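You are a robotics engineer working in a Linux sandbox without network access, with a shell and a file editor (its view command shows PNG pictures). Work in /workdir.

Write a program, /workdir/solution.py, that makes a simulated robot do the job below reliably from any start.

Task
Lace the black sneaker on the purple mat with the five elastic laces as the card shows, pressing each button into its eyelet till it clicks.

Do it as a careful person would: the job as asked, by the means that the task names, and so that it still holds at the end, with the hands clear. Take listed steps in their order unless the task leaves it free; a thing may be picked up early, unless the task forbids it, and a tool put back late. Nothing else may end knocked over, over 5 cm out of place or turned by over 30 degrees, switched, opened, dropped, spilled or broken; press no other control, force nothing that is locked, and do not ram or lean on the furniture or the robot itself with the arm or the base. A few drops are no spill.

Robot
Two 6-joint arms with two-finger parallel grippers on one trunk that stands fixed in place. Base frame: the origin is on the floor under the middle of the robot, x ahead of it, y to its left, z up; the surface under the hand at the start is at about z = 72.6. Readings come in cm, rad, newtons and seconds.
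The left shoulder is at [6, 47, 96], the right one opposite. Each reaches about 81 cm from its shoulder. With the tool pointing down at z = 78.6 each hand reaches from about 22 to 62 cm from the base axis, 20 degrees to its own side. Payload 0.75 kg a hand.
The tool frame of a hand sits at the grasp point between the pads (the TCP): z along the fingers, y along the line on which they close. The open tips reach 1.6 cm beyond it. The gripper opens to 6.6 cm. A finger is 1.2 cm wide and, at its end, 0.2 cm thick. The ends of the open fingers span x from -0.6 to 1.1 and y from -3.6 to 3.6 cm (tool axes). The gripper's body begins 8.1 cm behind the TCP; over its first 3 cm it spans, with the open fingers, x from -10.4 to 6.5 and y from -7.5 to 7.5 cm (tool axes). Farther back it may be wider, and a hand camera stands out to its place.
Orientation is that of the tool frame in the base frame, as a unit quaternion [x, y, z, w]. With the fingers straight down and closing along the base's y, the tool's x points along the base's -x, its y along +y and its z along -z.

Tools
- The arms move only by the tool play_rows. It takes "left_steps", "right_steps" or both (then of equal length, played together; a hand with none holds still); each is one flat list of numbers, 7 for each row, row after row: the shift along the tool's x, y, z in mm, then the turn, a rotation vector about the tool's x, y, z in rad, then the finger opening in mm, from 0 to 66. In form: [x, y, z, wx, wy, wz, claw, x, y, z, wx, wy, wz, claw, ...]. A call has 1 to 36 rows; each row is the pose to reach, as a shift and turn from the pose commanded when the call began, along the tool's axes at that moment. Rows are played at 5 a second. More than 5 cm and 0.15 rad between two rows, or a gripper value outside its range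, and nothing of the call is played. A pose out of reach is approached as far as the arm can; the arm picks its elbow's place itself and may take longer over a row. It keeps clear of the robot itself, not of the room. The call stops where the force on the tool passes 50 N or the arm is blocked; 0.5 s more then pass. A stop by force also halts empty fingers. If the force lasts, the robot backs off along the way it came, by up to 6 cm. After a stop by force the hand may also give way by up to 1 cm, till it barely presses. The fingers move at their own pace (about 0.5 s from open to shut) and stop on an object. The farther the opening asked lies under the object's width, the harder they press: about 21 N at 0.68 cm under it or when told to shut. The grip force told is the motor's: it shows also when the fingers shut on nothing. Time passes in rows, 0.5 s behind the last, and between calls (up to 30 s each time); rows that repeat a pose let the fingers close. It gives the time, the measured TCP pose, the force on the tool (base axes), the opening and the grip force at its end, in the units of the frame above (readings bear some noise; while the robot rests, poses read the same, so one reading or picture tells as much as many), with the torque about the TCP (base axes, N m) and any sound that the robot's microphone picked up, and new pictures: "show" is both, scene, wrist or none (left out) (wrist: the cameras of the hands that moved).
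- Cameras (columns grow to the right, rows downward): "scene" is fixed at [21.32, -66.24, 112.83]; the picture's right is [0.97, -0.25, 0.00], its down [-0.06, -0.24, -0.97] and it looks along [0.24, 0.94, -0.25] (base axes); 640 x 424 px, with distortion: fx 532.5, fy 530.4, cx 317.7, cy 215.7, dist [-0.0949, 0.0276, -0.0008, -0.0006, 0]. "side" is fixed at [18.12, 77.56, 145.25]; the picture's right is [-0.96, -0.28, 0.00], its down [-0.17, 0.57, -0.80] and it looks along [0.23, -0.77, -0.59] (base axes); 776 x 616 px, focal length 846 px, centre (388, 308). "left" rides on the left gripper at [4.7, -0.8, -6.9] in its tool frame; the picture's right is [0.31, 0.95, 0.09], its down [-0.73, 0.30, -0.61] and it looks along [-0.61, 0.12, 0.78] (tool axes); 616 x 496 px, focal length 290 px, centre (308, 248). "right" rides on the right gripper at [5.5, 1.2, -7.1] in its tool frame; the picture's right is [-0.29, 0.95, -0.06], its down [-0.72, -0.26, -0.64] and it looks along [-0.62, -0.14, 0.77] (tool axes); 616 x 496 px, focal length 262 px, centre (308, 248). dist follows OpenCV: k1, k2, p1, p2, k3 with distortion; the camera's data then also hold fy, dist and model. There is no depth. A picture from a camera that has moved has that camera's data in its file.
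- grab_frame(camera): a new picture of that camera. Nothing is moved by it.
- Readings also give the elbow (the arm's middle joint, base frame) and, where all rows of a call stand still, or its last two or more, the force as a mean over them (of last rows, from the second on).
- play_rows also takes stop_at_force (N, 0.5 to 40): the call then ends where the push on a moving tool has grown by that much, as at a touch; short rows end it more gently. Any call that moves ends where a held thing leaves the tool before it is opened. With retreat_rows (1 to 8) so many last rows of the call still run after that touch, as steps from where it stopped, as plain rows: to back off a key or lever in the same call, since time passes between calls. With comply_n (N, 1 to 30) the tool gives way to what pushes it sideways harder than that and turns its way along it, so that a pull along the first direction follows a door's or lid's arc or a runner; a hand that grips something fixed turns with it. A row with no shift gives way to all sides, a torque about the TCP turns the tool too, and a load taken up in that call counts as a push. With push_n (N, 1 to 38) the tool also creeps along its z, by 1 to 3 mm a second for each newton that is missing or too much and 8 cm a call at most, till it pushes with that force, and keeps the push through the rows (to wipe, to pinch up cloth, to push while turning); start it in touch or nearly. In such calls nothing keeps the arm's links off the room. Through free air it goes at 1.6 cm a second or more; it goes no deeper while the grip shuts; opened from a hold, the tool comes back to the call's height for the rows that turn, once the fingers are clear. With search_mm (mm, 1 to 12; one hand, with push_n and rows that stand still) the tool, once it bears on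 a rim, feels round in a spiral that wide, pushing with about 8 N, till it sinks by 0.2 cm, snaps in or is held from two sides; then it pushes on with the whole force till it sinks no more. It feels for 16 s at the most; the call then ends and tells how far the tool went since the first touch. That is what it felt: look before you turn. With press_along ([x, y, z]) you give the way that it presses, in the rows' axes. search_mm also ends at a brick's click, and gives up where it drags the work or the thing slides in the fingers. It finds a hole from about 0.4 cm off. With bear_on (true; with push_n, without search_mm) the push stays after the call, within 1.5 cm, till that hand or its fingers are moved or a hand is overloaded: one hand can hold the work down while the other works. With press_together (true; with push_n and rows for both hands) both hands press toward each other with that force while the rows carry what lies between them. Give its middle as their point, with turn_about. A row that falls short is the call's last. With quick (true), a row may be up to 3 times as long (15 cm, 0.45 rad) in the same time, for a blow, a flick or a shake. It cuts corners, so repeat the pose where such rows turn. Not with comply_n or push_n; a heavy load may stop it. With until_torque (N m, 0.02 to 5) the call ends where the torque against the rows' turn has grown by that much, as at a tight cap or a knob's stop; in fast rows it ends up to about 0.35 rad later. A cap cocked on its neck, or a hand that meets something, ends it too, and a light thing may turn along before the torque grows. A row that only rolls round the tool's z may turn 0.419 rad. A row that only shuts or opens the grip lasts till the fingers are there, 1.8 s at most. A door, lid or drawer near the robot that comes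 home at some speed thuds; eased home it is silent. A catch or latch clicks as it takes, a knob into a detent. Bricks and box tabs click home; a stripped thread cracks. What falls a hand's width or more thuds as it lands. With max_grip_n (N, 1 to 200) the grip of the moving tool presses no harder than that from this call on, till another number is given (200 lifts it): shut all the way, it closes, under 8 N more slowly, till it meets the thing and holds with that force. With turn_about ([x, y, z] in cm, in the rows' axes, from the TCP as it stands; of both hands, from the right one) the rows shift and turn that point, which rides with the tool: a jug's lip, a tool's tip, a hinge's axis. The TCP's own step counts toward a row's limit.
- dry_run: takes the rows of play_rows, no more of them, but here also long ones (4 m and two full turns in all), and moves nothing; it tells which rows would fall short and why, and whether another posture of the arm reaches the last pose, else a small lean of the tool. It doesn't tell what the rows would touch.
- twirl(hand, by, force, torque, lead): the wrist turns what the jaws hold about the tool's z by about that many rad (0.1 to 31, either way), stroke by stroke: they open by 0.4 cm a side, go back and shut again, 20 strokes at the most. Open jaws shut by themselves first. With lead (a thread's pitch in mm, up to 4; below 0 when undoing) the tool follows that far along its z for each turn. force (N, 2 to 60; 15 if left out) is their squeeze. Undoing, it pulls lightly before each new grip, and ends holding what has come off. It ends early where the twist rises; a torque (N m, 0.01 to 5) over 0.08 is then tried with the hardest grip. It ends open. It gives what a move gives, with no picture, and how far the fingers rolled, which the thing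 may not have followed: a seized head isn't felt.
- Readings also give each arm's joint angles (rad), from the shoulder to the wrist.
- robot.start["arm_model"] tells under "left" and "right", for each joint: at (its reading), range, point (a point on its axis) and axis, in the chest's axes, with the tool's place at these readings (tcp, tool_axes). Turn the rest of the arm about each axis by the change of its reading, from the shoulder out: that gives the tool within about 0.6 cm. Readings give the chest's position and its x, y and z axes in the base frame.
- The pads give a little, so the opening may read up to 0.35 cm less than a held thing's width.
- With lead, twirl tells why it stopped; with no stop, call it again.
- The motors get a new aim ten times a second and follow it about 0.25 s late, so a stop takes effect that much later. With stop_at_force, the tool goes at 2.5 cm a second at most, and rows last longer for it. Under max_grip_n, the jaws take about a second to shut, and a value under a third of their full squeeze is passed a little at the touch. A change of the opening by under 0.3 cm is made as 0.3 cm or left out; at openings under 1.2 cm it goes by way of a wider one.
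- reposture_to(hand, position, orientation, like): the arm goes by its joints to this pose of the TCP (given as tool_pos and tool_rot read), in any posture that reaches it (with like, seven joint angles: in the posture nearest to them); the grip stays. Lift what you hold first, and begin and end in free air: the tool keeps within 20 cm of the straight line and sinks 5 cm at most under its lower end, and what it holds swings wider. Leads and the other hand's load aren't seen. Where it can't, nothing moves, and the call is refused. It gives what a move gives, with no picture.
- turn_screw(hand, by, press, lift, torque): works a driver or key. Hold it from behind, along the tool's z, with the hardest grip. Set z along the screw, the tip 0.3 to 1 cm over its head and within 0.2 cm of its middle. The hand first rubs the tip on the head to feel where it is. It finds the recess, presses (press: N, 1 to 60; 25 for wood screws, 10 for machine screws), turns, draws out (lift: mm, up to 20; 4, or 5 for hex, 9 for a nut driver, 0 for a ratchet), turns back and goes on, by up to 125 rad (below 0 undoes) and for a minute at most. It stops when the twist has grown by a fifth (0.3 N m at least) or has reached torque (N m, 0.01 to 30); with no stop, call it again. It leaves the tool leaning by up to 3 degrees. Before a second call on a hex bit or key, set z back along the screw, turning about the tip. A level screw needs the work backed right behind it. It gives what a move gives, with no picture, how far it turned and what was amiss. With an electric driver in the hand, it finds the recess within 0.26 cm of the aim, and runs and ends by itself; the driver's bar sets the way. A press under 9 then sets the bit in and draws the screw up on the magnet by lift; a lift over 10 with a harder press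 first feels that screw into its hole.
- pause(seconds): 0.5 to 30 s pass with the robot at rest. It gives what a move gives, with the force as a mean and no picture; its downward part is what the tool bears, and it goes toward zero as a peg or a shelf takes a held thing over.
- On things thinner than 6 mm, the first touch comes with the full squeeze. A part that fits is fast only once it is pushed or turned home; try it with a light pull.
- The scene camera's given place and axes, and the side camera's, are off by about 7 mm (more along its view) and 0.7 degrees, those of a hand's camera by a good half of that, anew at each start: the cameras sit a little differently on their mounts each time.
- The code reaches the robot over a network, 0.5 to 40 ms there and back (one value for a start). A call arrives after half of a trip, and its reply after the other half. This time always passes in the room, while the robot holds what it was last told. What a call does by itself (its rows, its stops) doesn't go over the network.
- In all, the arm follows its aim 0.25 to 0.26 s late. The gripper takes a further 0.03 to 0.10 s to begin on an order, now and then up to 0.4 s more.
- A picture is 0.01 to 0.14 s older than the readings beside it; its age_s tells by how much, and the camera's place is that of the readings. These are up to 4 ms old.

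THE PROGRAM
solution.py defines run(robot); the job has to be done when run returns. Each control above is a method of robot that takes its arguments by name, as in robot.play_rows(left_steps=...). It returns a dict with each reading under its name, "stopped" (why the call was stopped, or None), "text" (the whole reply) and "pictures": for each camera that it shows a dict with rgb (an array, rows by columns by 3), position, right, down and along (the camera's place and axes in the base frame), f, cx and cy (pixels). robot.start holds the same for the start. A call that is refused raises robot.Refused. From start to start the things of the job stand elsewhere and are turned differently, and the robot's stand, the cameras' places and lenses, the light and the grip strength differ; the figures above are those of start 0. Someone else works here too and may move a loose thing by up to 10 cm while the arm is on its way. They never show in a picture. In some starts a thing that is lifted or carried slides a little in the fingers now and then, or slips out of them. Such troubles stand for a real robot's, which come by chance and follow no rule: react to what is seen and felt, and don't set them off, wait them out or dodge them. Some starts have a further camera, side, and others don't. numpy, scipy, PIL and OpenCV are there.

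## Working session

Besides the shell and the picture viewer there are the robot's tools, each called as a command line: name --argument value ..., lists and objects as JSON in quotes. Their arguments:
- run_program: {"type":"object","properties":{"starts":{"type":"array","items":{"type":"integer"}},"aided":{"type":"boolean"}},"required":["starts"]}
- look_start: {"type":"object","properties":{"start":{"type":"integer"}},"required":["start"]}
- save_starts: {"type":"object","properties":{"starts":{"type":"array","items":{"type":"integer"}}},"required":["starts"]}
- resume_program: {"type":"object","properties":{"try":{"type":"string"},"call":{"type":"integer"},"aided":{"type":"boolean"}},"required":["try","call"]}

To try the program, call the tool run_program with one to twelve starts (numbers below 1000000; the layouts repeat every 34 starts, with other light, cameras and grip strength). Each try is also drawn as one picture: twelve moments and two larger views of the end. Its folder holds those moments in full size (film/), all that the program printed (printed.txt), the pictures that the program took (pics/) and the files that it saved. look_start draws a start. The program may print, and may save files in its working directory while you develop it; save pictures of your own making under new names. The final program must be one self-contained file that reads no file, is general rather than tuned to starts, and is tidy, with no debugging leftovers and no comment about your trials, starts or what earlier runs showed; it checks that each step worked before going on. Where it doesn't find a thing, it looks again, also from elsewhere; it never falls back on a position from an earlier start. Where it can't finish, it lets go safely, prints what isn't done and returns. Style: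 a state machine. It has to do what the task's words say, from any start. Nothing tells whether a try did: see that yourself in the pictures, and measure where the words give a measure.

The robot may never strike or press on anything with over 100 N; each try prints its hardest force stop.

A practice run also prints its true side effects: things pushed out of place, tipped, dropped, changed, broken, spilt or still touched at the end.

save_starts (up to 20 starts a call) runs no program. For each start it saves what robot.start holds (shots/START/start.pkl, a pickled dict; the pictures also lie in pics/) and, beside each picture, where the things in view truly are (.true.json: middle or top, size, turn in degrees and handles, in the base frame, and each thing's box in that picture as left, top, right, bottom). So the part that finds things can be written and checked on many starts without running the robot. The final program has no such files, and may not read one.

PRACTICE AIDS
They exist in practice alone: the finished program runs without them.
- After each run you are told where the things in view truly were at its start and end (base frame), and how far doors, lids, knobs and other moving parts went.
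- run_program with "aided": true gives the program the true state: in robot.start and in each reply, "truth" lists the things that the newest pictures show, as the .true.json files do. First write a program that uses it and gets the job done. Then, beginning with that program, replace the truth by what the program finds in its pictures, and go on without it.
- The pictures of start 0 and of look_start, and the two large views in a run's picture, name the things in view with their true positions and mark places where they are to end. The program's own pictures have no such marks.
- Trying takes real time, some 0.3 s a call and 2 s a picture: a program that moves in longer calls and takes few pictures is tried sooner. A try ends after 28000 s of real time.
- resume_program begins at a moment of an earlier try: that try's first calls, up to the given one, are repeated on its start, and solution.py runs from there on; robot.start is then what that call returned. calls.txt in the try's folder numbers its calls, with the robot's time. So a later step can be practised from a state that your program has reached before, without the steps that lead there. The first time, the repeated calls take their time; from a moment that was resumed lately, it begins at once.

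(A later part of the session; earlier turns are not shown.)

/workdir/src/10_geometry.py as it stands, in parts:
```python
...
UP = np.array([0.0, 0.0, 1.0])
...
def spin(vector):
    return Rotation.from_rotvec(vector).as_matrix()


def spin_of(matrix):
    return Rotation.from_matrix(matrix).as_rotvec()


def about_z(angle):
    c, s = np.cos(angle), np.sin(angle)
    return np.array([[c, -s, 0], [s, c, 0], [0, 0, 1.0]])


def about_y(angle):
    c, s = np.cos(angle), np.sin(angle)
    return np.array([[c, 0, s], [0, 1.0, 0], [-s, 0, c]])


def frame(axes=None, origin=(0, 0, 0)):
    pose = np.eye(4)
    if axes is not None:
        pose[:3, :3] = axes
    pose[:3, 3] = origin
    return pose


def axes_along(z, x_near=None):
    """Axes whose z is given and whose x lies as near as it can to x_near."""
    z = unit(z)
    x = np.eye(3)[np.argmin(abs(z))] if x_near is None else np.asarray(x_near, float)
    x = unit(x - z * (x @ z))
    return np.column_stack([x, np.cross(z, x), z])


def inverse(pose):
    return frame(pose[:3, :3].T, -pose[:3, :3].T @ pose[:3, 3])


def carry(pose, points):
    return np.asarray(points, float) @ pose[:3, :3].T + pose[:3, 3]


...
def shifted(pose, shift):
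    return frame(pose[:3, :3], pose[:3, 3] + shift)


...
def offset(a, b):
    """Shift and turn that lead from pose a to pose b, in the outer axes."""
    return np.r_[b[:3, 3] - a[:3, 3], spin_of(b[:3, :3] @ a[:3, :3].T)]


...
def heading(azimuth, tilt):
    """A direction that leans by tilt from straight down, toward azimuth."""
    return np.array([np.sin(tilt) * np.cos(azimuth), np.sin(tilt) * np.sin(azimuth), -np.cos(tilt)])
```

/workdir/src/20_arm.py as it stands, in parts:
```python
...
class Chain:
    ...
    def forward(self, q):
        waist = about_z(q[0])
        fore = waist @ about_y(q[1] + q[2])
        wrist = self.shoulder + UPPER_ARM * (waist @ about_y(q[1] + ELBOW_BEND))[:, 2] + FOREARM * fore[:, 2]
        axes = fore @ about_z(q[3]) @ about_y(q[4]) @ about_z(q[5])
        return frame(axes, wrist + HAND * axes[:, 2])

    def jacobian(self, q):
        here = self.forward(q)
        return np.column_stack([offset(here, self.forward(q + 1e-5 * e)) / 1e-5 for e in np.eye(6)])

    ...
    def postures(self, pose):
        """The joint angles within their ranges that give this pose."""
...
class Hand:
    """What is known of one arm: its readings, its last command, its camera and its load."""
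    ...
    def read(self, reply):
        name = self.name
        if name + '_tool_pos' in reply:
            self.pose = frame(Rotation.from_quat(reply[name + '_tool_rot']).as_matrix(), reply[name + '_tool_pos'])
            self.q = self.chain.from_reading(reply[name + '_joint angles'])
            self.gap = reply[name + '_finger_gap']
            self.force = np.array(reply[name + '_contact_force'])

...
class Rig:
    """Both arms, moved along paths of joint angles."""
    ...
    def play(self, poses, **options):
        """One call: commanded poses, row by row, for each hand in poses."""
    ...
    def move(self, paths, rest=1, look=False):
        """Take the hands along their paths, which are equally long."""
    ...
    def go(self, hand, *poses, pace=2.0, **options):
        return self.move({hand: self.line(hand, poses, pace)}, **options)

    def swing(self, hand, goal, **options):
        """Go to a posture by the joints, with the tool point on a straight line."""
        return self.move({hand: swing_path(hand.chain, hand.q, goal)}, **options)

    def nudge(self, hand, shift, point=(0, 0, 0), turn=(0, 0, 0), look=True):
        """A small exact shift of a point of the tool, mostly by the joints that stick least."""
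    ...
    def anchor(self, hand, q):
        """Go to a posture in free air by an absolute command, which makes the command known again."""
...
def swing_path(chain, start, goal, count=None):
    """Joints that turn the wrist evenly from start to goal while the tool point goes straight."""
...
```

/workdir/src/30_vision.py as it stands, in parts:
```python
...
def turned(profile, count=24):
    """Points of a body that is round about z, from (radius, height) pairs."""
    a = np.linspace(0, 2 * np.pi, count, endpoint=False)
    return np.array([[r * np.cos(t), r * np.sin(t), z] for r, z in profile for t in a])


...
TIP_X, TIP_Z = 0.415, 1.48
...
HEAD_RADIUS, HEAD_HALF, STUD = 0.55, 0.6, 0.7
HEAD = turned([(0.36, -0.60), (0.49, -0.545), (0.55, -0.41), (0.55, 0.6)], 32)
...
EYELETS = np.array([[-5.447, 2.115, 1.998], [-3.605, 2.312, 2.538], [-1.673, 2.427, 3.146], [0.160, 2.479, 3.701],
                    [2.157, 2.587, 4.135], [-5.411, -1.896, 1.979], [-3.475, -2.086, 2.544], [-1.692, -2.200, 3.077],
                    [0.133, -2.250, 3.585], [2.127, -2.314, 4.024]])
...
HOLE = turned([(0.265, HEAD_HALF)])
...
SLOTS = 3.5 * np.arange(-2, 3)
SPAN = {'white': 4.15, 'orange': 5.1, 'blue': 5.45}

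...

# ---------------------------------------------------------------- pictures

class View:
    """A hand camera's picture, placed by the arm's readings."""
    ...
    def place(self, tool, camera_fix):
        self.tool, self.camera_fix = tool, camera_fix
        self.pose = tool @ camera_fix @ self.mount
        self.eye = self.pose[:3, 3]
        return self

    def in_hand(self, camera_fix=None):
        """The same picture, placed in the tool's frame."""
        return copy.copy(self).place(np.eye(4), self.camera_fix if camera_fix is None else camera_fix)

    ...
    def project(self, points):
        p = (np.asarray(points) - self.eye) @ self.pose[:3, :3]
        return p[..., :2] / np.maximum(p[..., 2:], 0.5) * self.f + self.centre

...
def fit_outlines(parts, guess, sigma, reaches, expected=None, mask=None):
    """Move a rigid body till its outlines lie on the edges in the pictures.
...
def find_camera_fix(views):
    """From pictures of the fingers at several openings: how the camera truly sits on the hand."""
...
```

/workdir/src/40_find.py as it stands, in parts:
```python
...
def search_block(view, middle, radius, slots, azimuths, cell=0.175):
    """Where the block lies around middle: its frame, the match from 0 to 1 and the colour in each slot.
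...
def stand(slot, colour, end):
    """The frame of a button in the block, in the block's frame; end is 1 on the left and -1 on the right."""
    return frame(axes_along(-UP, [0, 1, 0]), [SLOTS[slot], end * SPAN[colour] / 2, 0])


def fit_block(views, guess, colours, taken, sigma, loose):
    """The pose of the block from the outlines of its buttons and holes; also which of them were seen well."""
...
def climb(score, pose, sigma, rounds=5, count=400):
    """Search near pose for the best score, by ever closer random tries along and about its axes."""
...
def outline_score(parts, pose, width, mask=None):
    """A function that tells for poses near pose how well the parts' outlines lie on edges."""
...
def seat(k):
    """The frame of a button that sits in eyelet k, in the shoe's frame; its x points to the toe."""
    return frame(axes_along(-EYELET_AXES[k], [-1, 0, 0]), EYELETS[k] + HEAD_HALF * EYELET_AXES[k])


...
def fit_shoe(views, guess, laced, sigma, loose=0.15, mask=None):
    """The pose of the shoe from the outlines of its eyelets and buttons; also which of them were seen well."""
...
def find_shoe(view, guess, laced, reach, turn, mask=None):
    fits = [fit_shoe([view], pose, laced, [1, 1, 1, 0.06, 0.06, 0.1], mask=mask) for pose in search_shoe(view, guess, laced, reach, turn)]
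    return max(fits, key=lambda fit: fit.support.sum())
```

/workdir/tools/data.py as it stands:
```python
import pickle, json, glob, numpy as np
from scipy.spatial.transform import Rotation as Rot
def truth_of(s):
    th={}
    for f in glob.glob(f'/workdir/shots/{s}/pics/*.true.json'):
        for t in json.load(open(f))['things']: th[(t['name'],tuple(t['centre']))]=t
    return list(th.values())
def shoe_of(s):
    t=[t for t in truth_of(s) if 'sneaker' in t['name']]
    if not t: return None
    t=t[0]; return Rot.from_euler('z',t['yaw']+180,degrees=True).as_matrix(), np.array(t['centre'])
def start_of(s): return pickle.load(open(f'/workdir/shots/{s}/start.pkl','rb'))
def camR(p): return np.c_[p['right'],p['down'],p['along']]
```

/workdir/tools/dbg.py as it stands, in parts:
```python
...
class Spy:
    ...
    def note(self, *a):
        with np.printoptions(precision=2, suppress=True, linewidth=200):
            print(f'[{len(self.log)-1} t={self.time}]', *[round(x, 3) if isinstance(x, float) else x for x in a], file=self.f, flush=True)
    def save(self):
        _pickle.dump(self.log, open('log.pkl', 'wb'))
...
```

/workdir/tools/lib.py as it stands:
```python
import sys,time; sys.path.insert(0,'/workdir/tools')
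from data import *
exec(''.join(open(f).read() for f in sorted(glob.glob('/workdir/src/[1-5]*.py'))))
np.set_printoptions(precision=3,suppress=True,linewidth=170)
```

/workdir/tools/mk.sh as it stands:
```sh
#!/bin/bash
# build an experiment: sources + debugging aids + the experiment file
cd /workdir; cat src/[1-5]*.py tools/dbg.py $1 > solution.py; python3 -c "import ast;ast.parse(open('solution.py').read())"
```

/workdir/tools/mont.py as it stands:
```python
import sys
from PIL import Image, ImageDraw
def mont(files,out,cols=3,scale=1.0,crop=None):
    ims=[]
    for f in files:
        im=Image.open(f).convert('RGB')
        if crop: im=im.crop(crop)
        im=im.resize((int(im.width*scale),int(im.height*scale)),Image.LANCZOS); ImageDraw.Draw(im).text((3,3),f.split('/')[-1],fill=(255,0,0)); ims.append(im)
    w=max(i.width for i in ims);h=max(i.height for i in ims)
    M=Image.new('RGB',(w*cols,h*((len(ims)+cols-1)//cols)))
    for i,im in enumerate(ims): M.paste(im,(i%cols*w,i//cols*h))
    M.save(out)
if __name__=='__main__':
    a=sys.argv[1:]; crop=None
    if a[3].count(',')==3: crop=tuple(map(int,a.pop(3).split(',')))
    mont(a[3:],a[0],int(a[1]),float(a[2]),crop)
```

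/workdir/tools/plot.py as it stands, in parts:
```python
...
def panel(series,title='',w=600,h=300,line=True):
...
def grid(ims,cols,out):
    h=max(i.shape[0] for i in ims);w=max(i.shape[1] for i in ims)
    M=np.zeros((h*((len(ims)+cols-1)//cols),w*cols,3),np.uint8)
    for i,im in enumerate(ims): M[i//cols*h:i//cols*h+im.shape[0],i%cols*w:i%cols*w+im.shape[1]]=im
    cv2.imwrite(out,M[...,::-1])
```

```bash
cd /workdir && sed -i "s/SPAN = {'white': 4.15, 'orange': 5.1, 'blue': 5.45}/SPAN = {'white': 4.2, 'orange': 5.1, 'blue': 5.43}/" src/30_vision.py && cat > src/50_exp.py <<'EOF'
# ---- experimental skills
def grip_frame(lean):
    """Where a button is to sit in the tool frame when its stud leans by this angle toward the camera."""
    axes = about_y(lean)
    return frame(axes, np.array([TIP_X, 0, TIP_Z]) - (HEAD_HALF - 0.17 - 0.5 * np.sin(lean)) * axes[:, 2])


def nearest(hand, pose, q=None):
    q = hand.q if q is None else q
    return min(hand.chain.postures(pose), key=lambda p: abs(p - q).sum())


def facing(button, side):
    return frame(axes_along(button[:3, 2], side), button[:3, 3])


def lifted(button, height):
    return button @ frame(None, [0, 0, -height])


def fit_held(hand, colour, guess, sigma):
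    view = hand.view.in_hand()
    view.gap = max(view.gap, 1.1)
    parts = [(view, colour, HEAD)]
    pose = climb(outline_score(parts, guess, 0.12), guess, sigma)
    return fit_outlines(parts, pose, sigma, (3, 2, 2, 1.5), guess)


class Job:
    def __init__(self, robot):
        self.rig = Rig(robot)
        self.left, self.right = self.rig.hands
        self.taken = []
        self.laced = {}

    def survey(self):
        rig, L, R = self.rig, self.left, self.right
        views = {h: [h.view] for h in rig.hands}
        goals = {L: nearest(L, frame(axes_along(heading(-np.pi / 2, 0.2), [0, 1, 0]), [40, 20, 100])),
                 R: nearest(R, frame(axes_along(heading(np.pi / 2, 0.1), [0, -1, 0]), [41, -16, 99]))}
        rig.move({h: swing_path(h.chain, h.q, g, 12) for h, g in goals.items()}, look=True)
        for h in rig.hands:
            views[h].append(h.view)
            h.opening = 3.0
        rig.play({h: [h.command] * 2 for h in rig.hands}, show='wrist')
        for h in rig.hands:
            h.camera_fix, support = find_camera_fix(views[h] + [h.view])
            h.view = views[h][1].place(views[h][1].tool, h.camera_fix)
            note('camera', h.name, carry(inverse(h.camera_fix), [TIP_X, 0, TIP_Z]) - [TIP_X, 0, TIP_Z], support)
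        pose, score, self.colours = search_block(L.view, np.array([43, 10, 74.6]), 22, [list(SPAN)] * 5, np.arange(-1.5, 1.55, 0.1))
        fit = fit_block([L.view], pose, self.colours, [], [1, 1, 1.5, 0.06, 0.06, 0.1], 0.6)
        self.block = fit.pose
        note('block', score, self.colours, fit.pose[:3, 3], fit.support)
        fit = find_shoe(R.view, frame(None, [43, -6, 78]), {}, 14, 0.7)
        L.shoe = R.shoe = frame(about_z(np.arctan2(fit.pose[1, 0], fit.pose[0, 0])), fit.pose[:3, 3])
        note('shoe', fit.pose[:3, 3], fit.seen)

    def servo(self, hand, goal, point, look=True):
        here = hand.pose
        shift = carry(goal, point) - carry(here, point)
        return self.rig.nudge(hand, shift, point, offset(here, goal)[3:], look=look)

    def pick(self, slot, lean):
        rig, L = self.rig, self.left
        colour, grip = self.colours[slot], grip_frame(lean)
        side = L.chain.shoulder - self.block[:3, 3]
        def tool(height):
            return lifted(facing(self.block @ stand(slot, colour, 1), side), height) @ inverse(grip)
        L.opening = 4.0
        rig.swing(L, nearest(L, tool(8)), look=True)
        azimuth = np.arctan2(self.block[1, 0], self.block[0, 0])
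        slots = [[None if k in self.taken else c] for k, c in enumerate(self.colours)]
        pose, score, _ = search_block(L.view, self.block[:3, 3], 5, slots, azimuth + np.arange(-0.2, 0.21, 0.1))
        fit = fit_block([L.view], pose, self.colours, self.taken, [1, 1, 1.5, 0.06, 0.06, 0.1], 0.6)
        note('hover', score, fit.pose[:3, 3] - self.block[:3, 3], np.degrees(spin_of(fit.pose[:3, :3])), fit.support)
        self.block = fit.pose
        L.opening = 2.6
        for height in (2.2, 0.0, 0.0, 0.0, 0.0):
            if height:
                rig.go(L, tool(height), look=True)
            else:
                self.servo(L, tool(0), grip[:3, 3])
            fit = fit_block([L.view], self.block, self.colours, self.taken, [0.3, 0.3, 0.3, 0.015, 0.015, 0.02], 0.25)
            moved = fit.pose @ stand(slot, colour, 1)[:, 3] - self.block @ stand(slot, colour, 1)[:, 3]
            self.block = fit.pose
            miss = (inverse(tool(height) @ grip) @ L.pose @ grip)
            note('pick', height, 'moved', moved[:3], 'miss', miss[:3, 3], np.degrees(spin_of(miss[:3, :3])), fit.support)
            if not height and np.linalg.norm(miss[:3, 3]) < 0.08:
                break
        seen = inverse(L.pose) @ facing(self.block @ stand(slot, colour, 1), side)
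        rig.grip(L, 0.0, look=True, rows=3)
        seen[1, 3] = 0
        fit = fit_held(L, colour, seen, [0.2, 0.05, 0.2, 0.03, 0.15, 0.01])
        e = inverse(seen) @ fit.pose
        note('held', L.gap, e[:3, 3], np.degrees(spin_of(e[:3, :3])), fit.support, fit.counts)
        L.held = seen
        here = L.pose
        across = self.block[:3, :3] @ [0, -SPAN[colour], 0]
        up = self.block[:3, 2]
        path = [shifted(here, a * across + b * up) for a, b in ((0, 1.3), (0.3, 2.8), (0.9, 4.2), (1, 5), (1, 8))]
        rig.go(L, *path, pace=1.0, look=True, rest=3)
        self.taken.append(slot)
        fit = fit_held(L, colour, seen, [0.2, 0.05, 0.2, 0.03, 0.15, 0.01])
        e = inverse(seen) @ fit.pose
        note('lifted', L.gap, e[:3, 3], np.degrees(spin_of(e[:3, :3])), fit.support, fit.counts)


EOF
cat > tools/e6.py <<'EOF'
def experiment(robot):
    job = Job(robot); rig, L, R = job.rig, job.left, job.right
    job.survey()
    rig.swing(R, nearest(R, frame(axes_along(-UP, [-1, -1, 0]), [35, -32, 100])))
    job.pick(1, 0.35)
    note([(t['name'], t['centre'], t['tilt']) for t in robot.truth if 'blue lace b' in t['name']])
    k = 4
    def tool(height, shift=(0, 0, 0)):
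        return lifted(L.shoe @ seat(k) @ frame(about_z(-0.35)), height) @ frame(None, shift) @ inverse(L.held)
    rig.go(L, shifted(L.pose, [0, 0, 9]))
    rig.swing(L, nearest(L, tool(10)), look=True, rest=3)
    fit = find_shoe(L.view, L.shoe, {}, 5, 0.2)
    note('shoe', fit.pose[:3, 3] - L.shoe[:3, 3], np.degrees(spin_of(fit.pose[:3, :3])), fit.support)
    L.shoe = fit.pose
    for height in (4, 1.3, 1.0, 1.0):
        if height > 1.2: rig.go(L, tool(height), look=True)
        else: job.servo(L, tool(height), L.held[:3, 3])
        fit = fit_shoe([L.view], L.shoe, {}, [0.3, 0.3, 0.3, 0.015, 0.015, 0.02], 0.25)
        moved = fit.pose @ seat(k)[:, 3] - L.shoe @ seat(k)[:, 3]
        L.shoe = fit.pose
        miss = inverse(tool(height) @ L.held) @ L.pose @ L.held
        note('ins', height, 'moved', moved[:3], 'miss', miss[:3, 3], np.degrees(spin_of(miss[:3, :3])), fit.support)
    start = L.command; axis = (L.pose @ L.held)[:3, 2]
    for d in (0.3, 0.6, 0.9, 1.2, 1.6, 2.0, 2.5, 3.0, 3.5):
        rep = rig.play({L: [shifted(start, d * axis)] * 2}, show='wrist')
        miss = inverse(tool(0) @ L.held) @ L.pose @ L.held
        f = fit_held(L, 'blue', L.held, [0.2, 0.05, 0.2, 0.03, 0.15, 0.01]); e = inverse(L.held) @ f.pose
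        note('press', d, miss[:3, 3], np.degrees(spin_of(miss[:3, :3])), 'F', L.force @ (L.pose @ L.held)[:3, :3], 'held', e[:3, 3], np.degrees(spin_of(e[:3, :3])), rep['stopped'], [x for x in rep['text'].split('\n') if 'lick' in x or 'ound' in x])
        if 'lick' in rep['text']: note(rep['text']); break
    rig.play({L: [shifted(start, 0.8 * axis)] * 2})
    rig.grip(L, 2.0, look=True)
    rig.go(L, shifted(L.pose, -4 * axis), look=True)
    note([(t['name'], t['centre'], t['tilt']) for t in robot.truth if 'blue lace b' in t['name']])
EOF
tools/mk.sh tools/e6.py
```

```text
(no output)
```

run_program --starts '[9]' --aided true

```text
start 9: the program ran to its end; ended at 45 s after 29 calls; force stops 0; side effects: none; picture: runs/008_start9/film.png
truly, at the start (base frame, cm): white elastic lace middle [41.6, 13.3, 74.2]; white lace button middle [41.2, 15.4, 74.0], turned -80.0 degrees; white lace button middle [42.0, 11.2, 74.0], turned -80.0 degrees; orange elastic lace middle [34.7, 12.0, 74.2]; orange lace button middle [34.2, 14.6, 74.0], turned -80.0 degrees; orange lace button middle [35.2, 9.5, 74.0], turned -80.0 degrees; orange elastic lace middle [45.0, 14.0, 74.2]; orange lace button middle [44.6, 16.5, 74.0], turned -80.0 degrees; orange lace button middle [45.5, 11.4, 74.0], turned -80.0 degrees; blue elastic lace middle [48.5, 14.6, 74.2]; blue lace button middle [48.0, 17.3, 74.0], turned -80.0 degrees; blue lace button middle [49.0, 11.9, 74.0], turned -80.0 degrees; blue elastic lace middle [38.2, 12.7, 74.2]; blue lace button middle [37.7, 15.3, 74.0], turned -80.0 degrees; blue lace button middle [38.6, 10.0, 74.0], turned -80.0 degrees; lace block middle [41.6, 13.3, 72.9], turned -80.0 degrees
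truly, at the end (base frame, cm): white elastic lace middle [41.5, 13.4, 74.2]; white lace button middle [41.2, 15.4, 74.0], turned -80.0 degrees; white lace button middle [41.9, 11.3, 74.0], turned -80.0 degrees; orange elastic lace middle [34.6, 12.1, 74.2]; orange lace button middle [34.2, 14.6, 74.0], turned -79.0 degrees; orange lace button middle [35.1, 9.6, 74.0], turned -79.0 degrees; orange elastic lace middle [45.0, 14.0, 74.2]; orange lace button middle [44.5, 16.5, 74.0], turned -80.0 degrees; orange lace button middle [45.4, 11.5, 74.0], turned -80.0 degrees; blue elastic lace middle [48.4, 14.6, 74.1]; blue lace button middle [48.0, 17.3, 74.0], turned -80.0 degrees; blue lace button middle [48.9, 12.0, 74.0], turned -80.0 degrees; blue elastic lace middle [45.3, 0.0, 79.1]; blue lace button middle [45.2, -0.7, 81.7], turned -18.0 degrees; blue lace button middle [45.4, 0.4, 76.7], turned -153.0 degrees; lasted sneaker middle [42.9, -4.0, 77.4], turned 179.0 degrees
```

```bash
cd /workdir && cat runs/008_start9/debug.txt | cut -c1-330; ls runs/008_start9/pics | grep png | tr '\n' ' '
```

```text
[2 t=4.4] camera left [-0.54 -0.04  0.65] 0.623
[2 t=4.4] camera right [ 0.25  0.07 -0.76] 0.768
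[2 t=4.4] block 0.782 ['orange', 'blue', 'white', 'orange', 'blue'] [40.6  12.74 74.53] [0.92 0.92 0.69 0.92 0.62 0.75 1.   0.92 0.69 0.67]
[2 t=4.4] shoe [41.76 -3.48 77.85] [0, 1, 2, 3, 5, 6, 7, 8, 9]
[4 t=11.7] hover 0.732 [ 1.    1.53 -0.59] [-0.75  1.89 14.34] [0.86 0.84 0.73 0.91 0.57 0.57 0.91 0.89 0.9  0.8 ]
[5 t=13.4] pick 2.2 moved [0.52 0.27 0.12] miss [ 0.28 -0.56  0.05] [0.12 0.1  0.04] [0.88 0.76 0.71 0.   0.09 0.5  0.94 0.89 0.94 0.  ]
[6 t=14.8] pick 0.0 moved [ 0.17  0.07 -0.03] miss [ 0.19 -0.19 -0.21] [-0.73 -1.27  0.04] [0.88 0.81 0.67 0.   0.   0.5  0.   1.   0.   0.  ]
[7 t=15.7] pick 0.0 moved [ 0.04 -0.03  0.04] miss [ 0.07 -0.04  0.04] [-0.62 -0.94 -0.08] [0.88 0.7  0.7  0.   0.   0.54 0.   1.   0.   0.  ]
[8 t=16.5] pick 0.0 moved [-0.03 -0.    0.01] miss [-0.08  0.09 -0.05] [-0.7  -0.92 -0.04] [0.88 0.77 0.78 0.   0.   0.54 0.   1.   0.   0.  ]
[9 t=17.3] pick 0.0 moved [-0.02 -0.02  0.01] miss [-0.08 -0.05 -0.12] [-0.12 -0.72 -0.14] [0.88 0.84 0.7  0.   0.   0.57 0.   1.   0.   0.  ]
[10 t=18.7] held 0.99 [-0.25  0.03  0.16] [-0.05 -2.91  0.  ] [1.] [22]
[11 t=22.5] lifted 0.99 [-0.13  0.01  0.  ] [ 0.42 -4.82 -0.  ] [1.] [22]
[11 t=22.5] [('blue lace button', [48.0, 17.3, 74.0], 0), ('blue lace button', [48.9, 12.0, 74.0], 0), ('blue lace button', [39.4, 10.3, 81.9], 1), ('blue lace button', [39.5, 10.4, 76.9], 157)]
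[13 t=28.2] shoe [ 1.34  0.39 -0.93] [-0.72  2.5   3.38] [1.   1.   1.   1.   1.   0.   1.   1.   0.92 0.75]
[14 t=30.0] ins 4 moved [0.22 0.04 0.13] miss [ 0.22 -0.31 -0.08] [ 0.22 -0.47  0.22] [1.   1.   1.   1.   1.   0.   1.   1.   0.92 0.67]
[15 t=31.2] ins 1.3 moved [ 0.06  0.07 -0.02] miss [ 0.18 -0.32 -0.16] [ 0.54 -0.23 -0.27] [1.   1.   1.   1.   1.   0.   1.   1.   0.92 0.83]
[16 t=32.0] ins 1.0 moved [0.03 0.   0.02] miss [-0.01 -0.06 -0.1 ] [ 0.1  -0.18  0.32] [1.   1.   1.   1.   0.92 0.   1.   1.   0.92]
[17 t=32.8] ins 1.0 moved [-0.   -0.01 -0.02] miss [-0.03 -0.1  -0.09] [ 0.49 -0.14 -0.24] [1.   1.   1.   1.   0.92 0.   1.   1.   1.  ]
[18 t=33.8] press 0.3 [-0.11  0.19 -0.78] [ 0.16 -0.05 -0.48] F [ 3.23  9.05 -9.21] held [-0.05  0.02  0.  ] [ 0.28 -5.01 -0.01] None []
[19 t=34.8] press 0.6 [-0.11  0.2  -0.66] [ 0.18 -0.15 -0.44] F [  5.26  15.21 -15.39] held [-0.12  0.02  0.06] [ 0.52 -3.74 -0.  ] None []
[20 t=35.7] press 0.9 [-0.15 -0.05 -0.62] [ 0.32 -0.33 -0.34] F [  6.53  17.56 -22.91] held [-0.05  0.02  0.02] [ 0.22 -3.91 -0.  ] None []
[21 t=36.7] press 1.2 [-0.2  -0.22 -0.58] [ 0.59 -0.39 -0.28] F [  6.75  15.65 -23.33] held [-0.1   0.01 -0.01] [0.18 2.37 0.01] None []
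[22 t=37.6] press 1.6 [-0.41 -0.26 -0.26] [ 0.61 -0.5  -0.25] F [  6.14  15.9  -24.37] held [-0.11  0.01 -0.09] [-0.47  9.2  -0.  ] None []
[23 t=38.6] press 2.0 [-0.29 -0.66 -0.21] [ 0.98 -0.53 -0.16] F [  7.48  15.   -28.64] held [-0.14  0.01 -0.1 ] [-0.26 10.07  0.  ] None []
[24 t=39.5] press 2.5 [-0.41 -0.93  0.09] [ 1.26 -0.62 -0.21] F [  6.81  12.99 -29.75] held [-0.14  0.02 -0.18] [-0.23 20.89 -0.01] None []
[25 t=40.5] press 3.0 [-0.34 -1.48  0.27] [ 1.89 -0.79  0.08] F [  6.25  11.63 -32.15] held [-0.09  0.01 -0.28] [ 0.14 24.94  0.03] None []
[26 t=41.4] press 3.5 [-0.4  -1.79  0.5 ] [ 2.27 -0.74  0.02] F [  8.16  10.43 -32.16] held [-0.25  0.06 -0.32] [ 0.24 27.27  0.06] None []
[29 t=44.8] [('blue lace button', [48.0, 17.3, 74.0], 0), ('blue lace button', [48.9, 12.0, 74.0], 0), ('blue lace button', [45.2, -0.7, 81.7], 68), ('blue lace button', [45.4, 0.4, 76.7], 174)]
000_left.png 000_right.png 000_scene.png 000_side.png 001_left.png 001_right.png 002_left.png 002_right.png 005_left.png 006_left.png 007_left.png 009_left.png 010_left.png 011_left.png 012_left.png 013_left.png 016_left.png 018_left.png 019_left.png 020_left.png 021_left.png 022_left.png 024_left.png 025_left.png 026_left.png 027_left.png 028_left.png 029_left.png 031_left.png 032_left.png 034_left.png 035_left.png 
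```

```bash
cd /workdir && P=runs/008_start9/pics; python3 tools/mont.py view/m.png 4 1.5 190,70,440,290 $P/011_left.png $P/012_left.png $P/013_left.png $P/016_left.png $P/018_left.png $P/021_left.png $P/022_left.png $P/025_left.png $P/026_left.png $P/027_left.png $P/032_left.png $P/035_left.png
```

```text
(no output)
```

View /workdir/view/m.png

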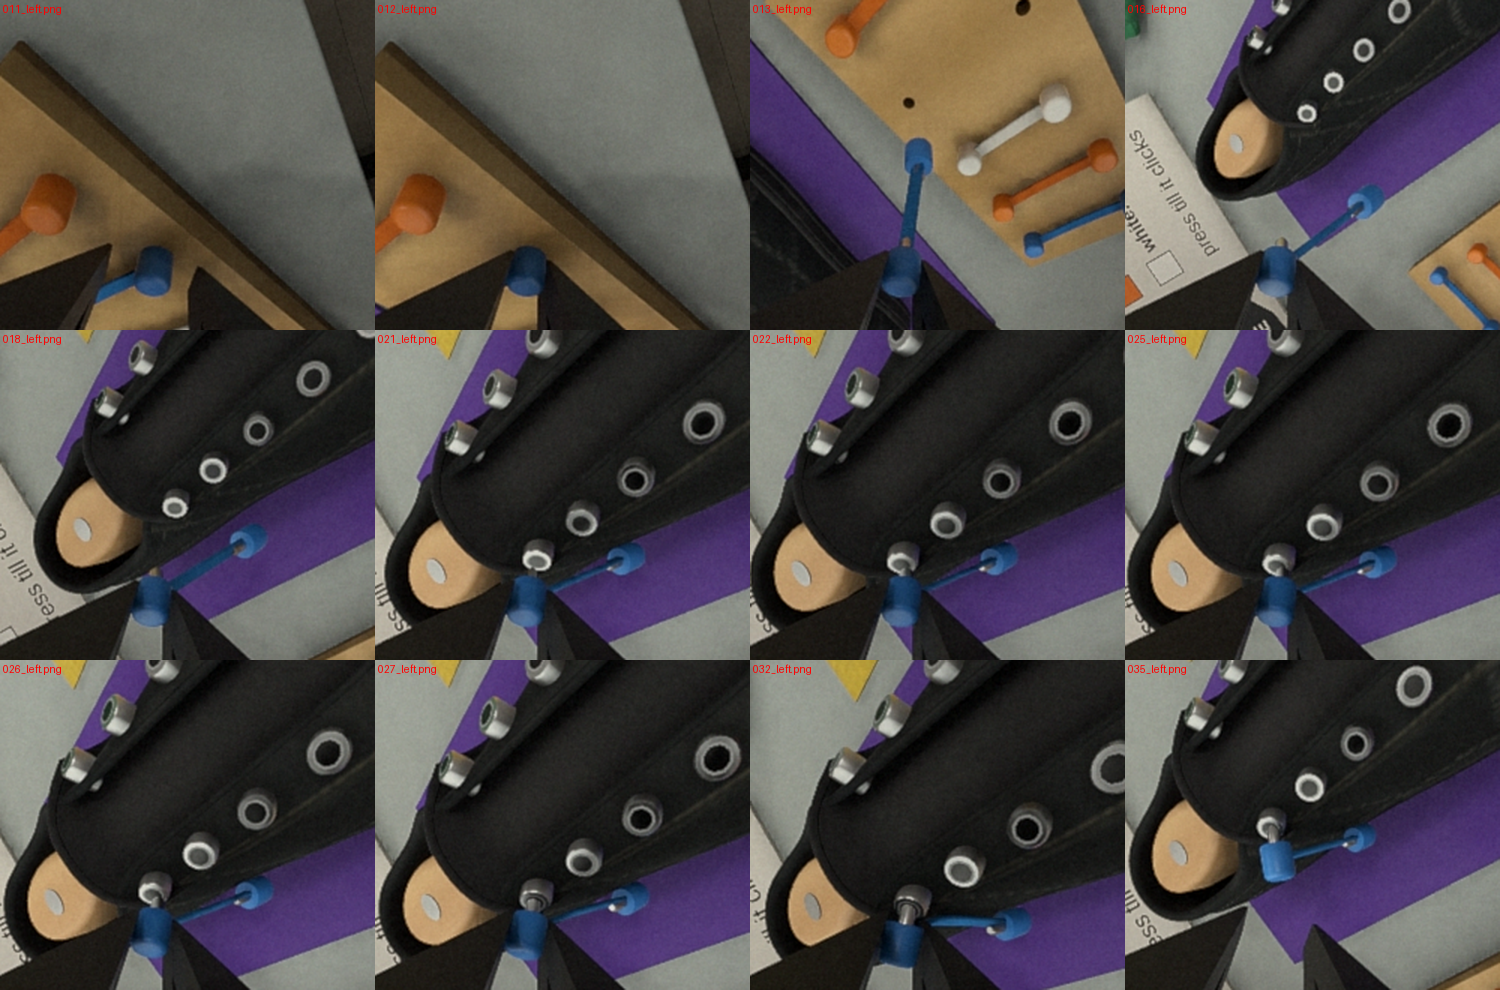

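```bash
cd /workdir && cat > tools/show.py <<'EOF'
exec(open('/workdir/tools/lib.py').read())
from plot import grid
def load(run): return pickle.load(open(f'/workdir/runs/{run}/log.pkl','rb'))
def view_at(log,i,h,fix=None):
    H=Hand(h,log[0][2])
    for j in range(i+1): H.read(log[j][2])
    if fix is not None: H.camera_fix=fix
    H.view=View(log[i][2]['pictures'][h],H); return H
def camfix(log,h,idx=(0,1,2)): return find_camera_fix([view_at(log,i,h).view for i in idx])[0]
def crop(view,centre,r,k,bodies=(),label='',gain=1.0):
    c=np.round(centre).astype(int)
    M=np.array([[k,0,(r-c[0]+0.5)*k-0.5],[0,k,(r-c[1]+0.5)*k-0.5]],float)
    im=cv2.warpAffine(np.clip(view.rgb*gain,0,255).astype(np.uint8),M,(2*r*k,2*r*k),flags=cv2.INTER_CUBIC)
    for pts,col in bodies:
        uv=view.project(pts)*k+M[:,2]
        cv2.polylines(im,[np.round(cv2.convexHull(uv.astype(np.float32))*16).astype(np.int32)],True,col,1,cv2.LINE_AA,4)
    cv2.putText(im,label,(4,14),0,0.5,(255,255,0)); return im
EOF
cat > tools/t1.py <<'EOF'
exec(open('tools/show.py').read())
log=load('008_start9'); F=camfix(log,'left')
STUDP=turned([(0.2,0.6),(0.2,1.15),(0.1,1.3)])
ims=[]; held=grip_frame(0.35); shoe=frame(None,[43.1,-3.1,77])
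for i in (13,14,17,18,20,21,23,26):
    H=view_at(log,i,'left',F); v=H.view
    f=fit_held(H,'blue',held,[0.3,0.05,0.3,0.03,0.2,0.01]); 
    fs=find_shoe(v,shoe,{},1.5,0.1); shoe=fs.pose
    B=H.pose@f.pose; S=shoe@seat(4); e=inverse(S)@B
    print(i,f.pose[:3,3],np.degrees(spin_of(f.pose[:3,:3])),'tip in seat',carry(e,[0,0,1.3]),'axis',e[:3,2],'shoe rot',np.degrees(spin_of(shoe[:3,:3])),carry(shoe,EYELETS[4]))
    ims.append(crop(v,v.project(carry(B,[0,0,0.7])),45,4,[(carry(B,HEAD),(0,255,0)),(carry(B,STUDP),(255,0,0)),(carry(S,HOLE),(255,255,0))],str(i),1.5))
grid(ims,4,'view/m.png')
EOF
python3 tools/t1.py
```

```text
13 [0.422 0.019 1.355] [ 0.026  5.946 -0.021] tip in seat [ 1.225 -0.821 -9.562] axis [-0.27   0.086  0.959] shoe rot [-0.713  2.46   3.403] [45.273 -0.322 80.92 ]
14 [0.305 0.034 1.486] [ 0.048 17.464 -0.013] tip in seat [-0.14  -0.244 -2.674] axis [-0.064  0.02   0.998] shoe rot [-0.828  2.732  3.474] [45.494 -0.279 81.045]
17 [0.404 0.    1.388] [ 0.65  13.629 -0.13 ] tip in seat [-0.282 -0.03   0.255] axis [-0.125  0.027  0.992] shoe rot [-0.927  2.716  3.527] [45.58  -0.221 81.036]
18 [0.414 0.022 1.318] [ 0.042 13.433 -0.018] tip in seat [-0.197  0.305  0.526] axis [-0.12   0.041  0.992] shoe rot [-0.711  2.669  3.497] [45.592 -0.205 81.059]
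20 [0.4   0.024 1.355] [ 0.185 16.456 -0.032] tip in seat [-0.245  0.313  0.696] axis [-0.078 -0.     0.997] shoe rot [0.385 2.682 3.424] [45.649 -0.415 81.168]
21 [0.341 0.011 1.354] [ 0.25  23.282 -0.043] tip in seat [-0.232  0.297  0.731] axis [ 0.03  -0.061  0.998] shoe rot [1.169 2.735 3.383] [45.699 -0.552 81.282]
23 [0.285 0.013 1.261] [-0.161 32.181  0.02 ] tip in seat [-0.23   0.067  0.92 ] axis [ 0.167 -0.133  0.977] shoe rot [2.3   3.009 3.172] [45.796 -0.755 81.377]
26 [0.136 0.054 1.045] [ 0.616 48.916 -0.082] tip in seat [-0.315  0.04   1.082] axis [ 0.397 -0.329  0.857] shoe rot [7.075 3.543 2.492] [46.028 -1.757 81.883]
```

View /workdir/view/m.png

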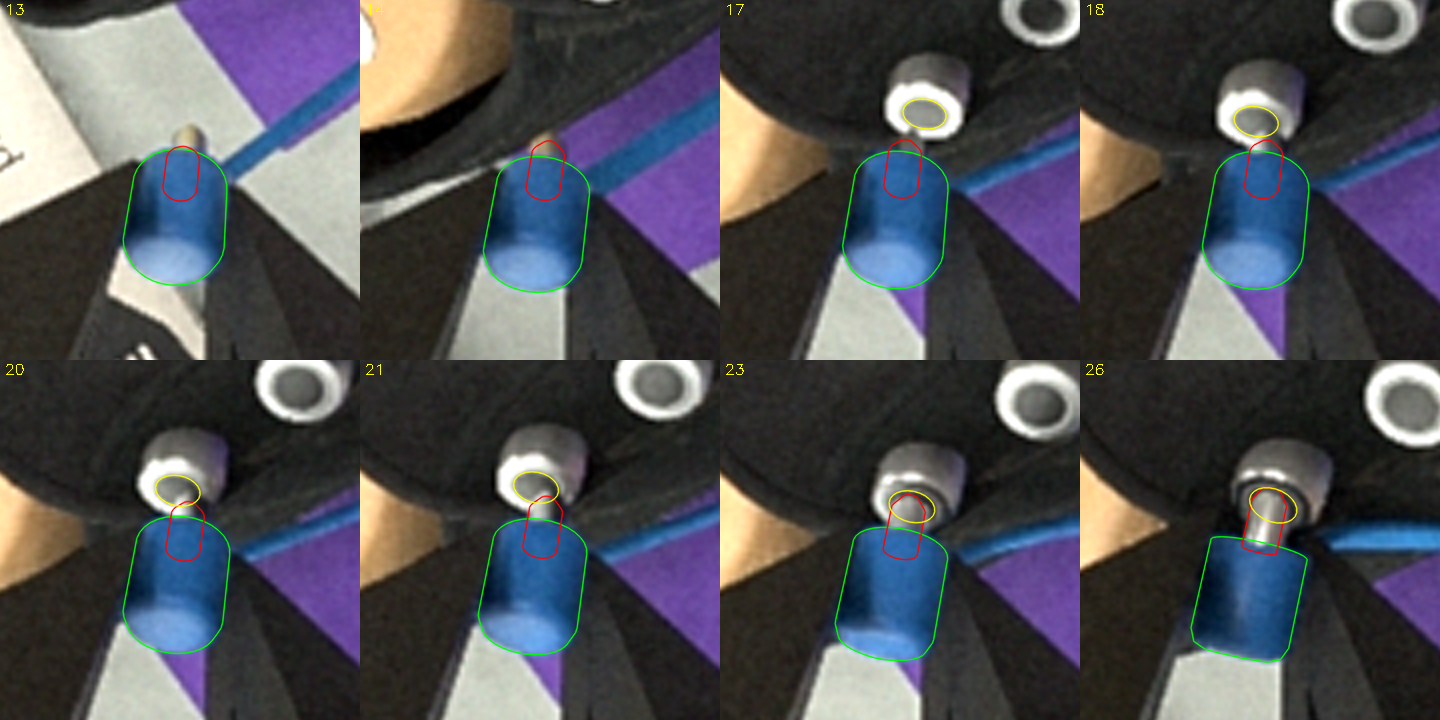

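```bash
cd /workdir && cat > tools/t2.py <<'EOF'
exec(open('tools/show.py').read())
from plot import panel
ims=[]
D={}
for run in ('006_start7','006_start11','006_start4','006_start18','005_start0'):
    log=load(run)
    for h in ('left','right'):
        H=Hand(h,log[0][1]); X=[]
        for tag,rep,cmd in log[1:]:
            if h+'_tool_pos' not in rep: continue
            H.read(rep); P=H.chain.postures(frame(cmd[h][1],cmd[h][0]))
            if not P: continue
            qc=min(P,key=lambda q:abs(q-H.q).sum()); J=H.chain.jacobian(H.q)
            tau=J[:3].T@H.force/100+J[3:].T@np.array(rep[h+'_wrist_torque'])
            if abs(qc-H.q).max()<0.08: X.append(np.r_[qc-H.q,tau])
        D[run,h]=np.array(X)
for j in range(6): ims.append(panel([(X[:,j],X[:,6+j]) for (r,h),X in D.items() if len(X)],f'joint {j}',500,330,False))
grid(ims,3,'view/m.png')
EOF
python3 tools/t2.py
```

```text
(no output)
```

View /workdir/view/m.png

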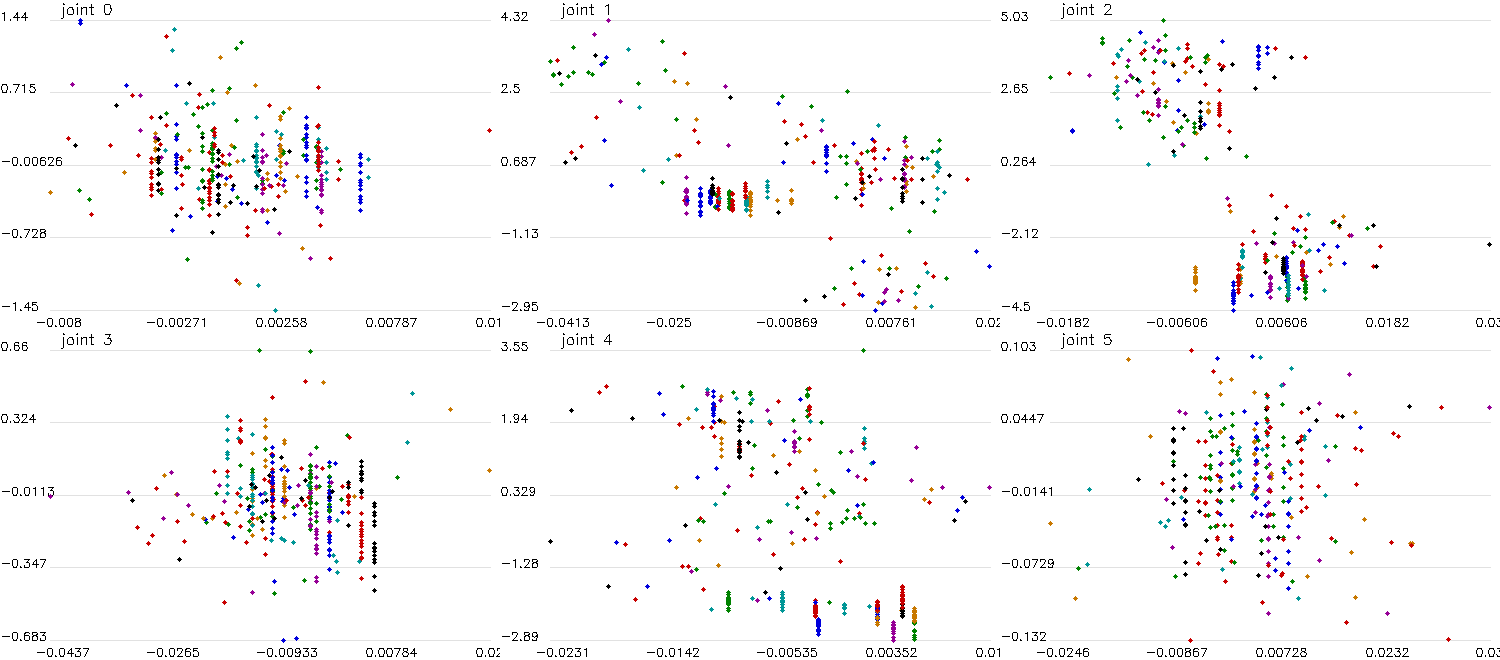

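```bash
cd /workdir && cat >> tools/show.py <<'EOF'
def trace(log,h):
    """per call: (i, q, q_cmd, tau, pose, cmd)"""
    H=Hand(h,log[0][2]); cmd=H.pose; out=[]
    for i,(name,kw,rep) in enumerate(log):
        if not i: continue
        if h+'_steps' in kw and name=='play_rows':
            r=np.array(kw[h+'_steps'][-7:]); cmd=cmd@frame(spin(r[3:6]),r[:3]/10)
        if name=='reposture_to' and kw['hand']==h: cmd=frame(Rotation.from_quat(kw['orientation']).as_matrix(),kw['position'])
        if h+'_tool_pos' not in rep: continue
        H.read(rep); P=H.chain.postures(cmd)
        qc=min(P,key=lambda q:abs(q-H.q).sum()) if P else H.q*np.nan; J=H.chain.jacobian(H.q)
        out.append((i,H.q,qc,J[:3].T@H.force/100+J[3:].T@np.array(rep[h+'_wrist_torque']),H.pose,cmd))
    return out
EOF
cat > tools/t2.py <<'EOF'
exec(open('tools/show.py').read())
np.set_printoptions(precision=1)
log=load('008_start9'); T=trace(log,'left')
for a,b in zip(T[2:],T[3:]):
    print(b[0],'dq',(b[1]-a[1])*1e3,'lag',(b[2]-b[1])*1e3,'tau',b[3])
print(log[20][2]['text']); print(log[20][2].keys())
EOF
python3 tools/t2.py
```

```text
4 dq [ -199.   159.   363.   131.  -718. -1009.] lag [-2.5  5.6 13.5  1.1 -5.3 -4.3] tau [ 0.4 -2.6 -2.6 -0.  -0.7 -0.1]
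5 dq [  35.  122.   93.  -59. -247.   91.] lag [ 2.  10.  10.7 -4.3 -9.6  4.4] tau [-0.1 -2.5 -2.6  0.  -0.7  0.1]
6 dq [  5.  51.  14.   7. -89.   7.] lag [  3.5  11.7  10.1  -8.2 -11.2   5.8] tau [-0.7 -2.5 -2.6  0.  -0.8  0.1]
7 dq [  3.  10. -14.  -6.  10.   5.] lag [ 4.8 10.1 -6.2 -6.4  0.1  7.3] tau [-0.5 -0.1  2.2  0.   1.1  0. ]
8 dq [ 4.  0. -6. -1.  7.  5.] lag [  1.9   6.6  -9.6 -11.5   8.7   7. ] tau [ 0.2  0.7  3.3 -0.   1.3 -0.1]
9 dq [  0.   0.  -5. -25.  12.  20.] lag [-0.5  8.8 -8.1  7.2  6.2 -8.6] tau [-0.4  0.7  3.5  0.   1.4  0. ]
10 dq [ 0.  0. -5.  0. 11.  3.] lag [ -0.5   8.8  -3.1   7.2  -4.8 -11.6] tau [-0.3  0.6  3.5 -0.   1.5 -0.1]
11 dq [ -63.  -73. -234.  107.  312. -167.] lag [  2.2 -31.1  -5.   -2.1  -0.9   1. ] tau [-0.3  3.4  2.8 -0.1  0.7 -0.1]
12 dq [   0. -147.  -94.    7.  241.   -7.] lag [ -0.6 -25.6 -17.4   3.8  10.9  -8.8] tau [-0.2  3.   2.3 -0.1  0.3  0. ]
13 dq [  -82.    67.     2.   254.  -339. -1562.] lag [ -5.6   5.9  -5.3  11.5  -6.3 -15.7] tau [ 0.8 -0.1  2.2 -0.   1.5 -0. ]
14 dq [   9.  207. -151.  -35.  -47.   -4.] lag [  4.4   3.8  -0.8 -11.  -12.2   8.7] tau [-0.3  0.4  3.8 -0.1  2.2  0.1]
15 dq [-11.  77. -61.   7. -12. -26.] lag [ -0.2   5.   -1.5  -2.8 -12.4   1.7] tau [ 0.8  0.2  3.4 -0.1  2.2 -0.1]
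16 dq [  4.   9.   0.   2. -10.  10.] lag [  2.4   5.2  15.4  -3.3 -14.5   7.4] tau [ 0.2 -2.  -1.4 -0.  -0.2 -0.1]
17 dq [ 1.  0.  0. -9. -4. -3.] lag [ 0.   6.6  4.3 -1.  -5.3  1. ] tau [ 0.8 -1.5  0.7  0.   0.7 -0.1]
18 dq [ 0.  7.  0.  6.  0. -5.] lag [-1.7  8.5 -3.3 -4.1 -6.3  1.9] tau [ 0.6 -0.1  3.2 -0.1  2.  -0.1]
19 dq [-1.  3. -1.  5.  0. -7.] lag [ -2.3  14.5 -10.   -6.4  -7.3   4.9] tau [ 1.  -0.3  5.2 -0.1  3.  -0. ]
20 dq [-2.  4. -9.  3.  0. -4.] lag [-1.9 19.5 -8.8 -6.6 -8.2  4.9] tau [ 1.7 -2.7  5.1  0.   3.4 -0. ]
21 dq [ 0.  3. -7.  4.  0. -3.] lag [-3.6 25.6 -9.7 -7.9 -9.   4. ] tau [ 1.5 -3.6  4.3  0.   3.1 -0. ]
22 dq [  2.  14. -12.   3.   0.  -2.] lag [-7.7 23.7 -8.5 -7.4 -9.9  0.9] tau [ 2.  -3.8  4.2  0.1  3.1  0.1]
23 dq [ -4.   4. -13.   4.   0.  -5.] lag [ -5.9  31.8  -6.5  -8.  -10.6   0.9] tau [ 1.8 -6.   3.4  0.1  3.1  0. ]
24 dq [  0.  12. -17.   5.   0.  -6.] lag [ -8.5  35.1  -3.6  -8.9 -11.3   0.9] tau [ 2.3 -7.2  2.3  0.1  2.8 -0. ]
25 dq [ -3.   9. -19.   4.   0.  -7.] lag [ -8.1  41.5   0.9  -8.9 -11.7   2. ] tau [ 2.9 -8.7  1.4  0.3  2.6 -0. ]
26 dq [ -2.  10. -16.   5.   0.  -7.] lag [ -8.7  47.    2.  -10.1 -11.8   3.3] tau [ 1.6 -9.2  1.   0.1  2.5 -0. ]
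27 dq [ 14. -17.  52. -16.  -9.  21.] lag [ -8.4 -18.5  25.8 -16.5   1.1  15.3] tau [ 1.7 -2.5 -7.1  0.5 -3.4  0. ]
28 dq [ -7.   0.   7. -14.   6.  20.] lag [ -1.4 -18.5  18.8  -2.5  -4.9  -4.7] tau [-0.  -0.7 -2.4  0.1 -1.5  0.1]
29 dq [  24. -117.  100.  -38.   21.   57.] lag [  1.9 -35.7  11.   -1.2   1.3   3.2] tau [-0.7  1.3 -3.   0.1 -2.2  0.1]
time_s: 35.7
left_tool_pos: [45.4, 1.24, 83.19]
left_tool_rot: [-0.273, 0.915, -0.254, 0.156]
left_contact_force: [-15.8, 22.9, 10.1]
left_wrist_torque: [-0.16, 0.0, -0.07]
left_finger_gap: 0.99
left_grip_force: 21.0
left_joint angles: [0.89, 0.686, 0.0, 1.44, -0.216, 0.424, 1.639]
left_elbow: [20.9, 28.7, 115.4]
right_tool_pos: [34.93, -32.37, 99.55]
right_tool_rot: [-0.384, 0.923, 0.002, -0.002]
right_contact_force: [9.5, 5.3, 2.6]
right_wrist_torque: [-0.05, 0.24, -0.01]
right_finger_gap: 3.0
right_grip_force: 0.0
right_joint angles: [0.466, -0.087, 0.0, 1.89, 0.005, 1.344, -0.326]
right_elbow: [9.01, -45.5, 126.41]
left joints allow a turn about the tool's z of: [4.712, -1.396]
chest position: [-0.04, -0.0, 95.97]
chest axes: [[1.0, 0.0, 0.0003], [0.0, 1.0, -0.0003], [-0.0003, 0.0003, 1.0]]
dict_keys(['stopped', 'text', 'time_s', 'left_tool_pos', 'left_tool_rot', 'left_contact_force', 'left_wrist_torque', 'left_finger_gap', 'left_grip_force', 'left_joint angles', 'left_elbow', 'right_tool_pos', 'right_tool_rot', 'right_contact_force', 'right_wrist_torque', 'right_finger_gap', 'right_grip_force', 'right_joint angles', 'right_elbow', "left joints allow a turn about the tool's z of", 'chest position', 'chest axes', 'truth', 'pictures'])
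```

```bash
cd /workdir && cat > tools/e7.py <<'EOF'
def experiment(robot):
    rig = Rig(robot); L, R = rig.hands
    rig.swing(R, nearest(R, frame(axes_along(-UP, [-1, -1, 0]), [35, -32, 100])))
    out = []
    for q0 in (np.array([-0.8, 0.45, 1.2, 0.3, 1.0, -0.7]), np.array([-0.8, 0.55, 1.35, 0.2, 0.42, -1.6])):
        rig.anchor(L, q0)
        seq = [0.003*k for k in list(range(0, 16))+list(range(16, -8, -1))+list(range(-8, 8))]
        for a in seq:
            rig.play({L: [L.chain.forward(q0 + a)]})
            out.append(np.r_[q0 + a, L.q, L.pose[:3, 3]])
        for k in range(6):
            rig.play({L: [L.command]})
            out.append(np.r_[q0 + a, L.q, L.pose[:3, 3]])
    np.save('out.npy', out)
EOF
tools/mk.sh tools/e7.py
```

```text
(no output)
```

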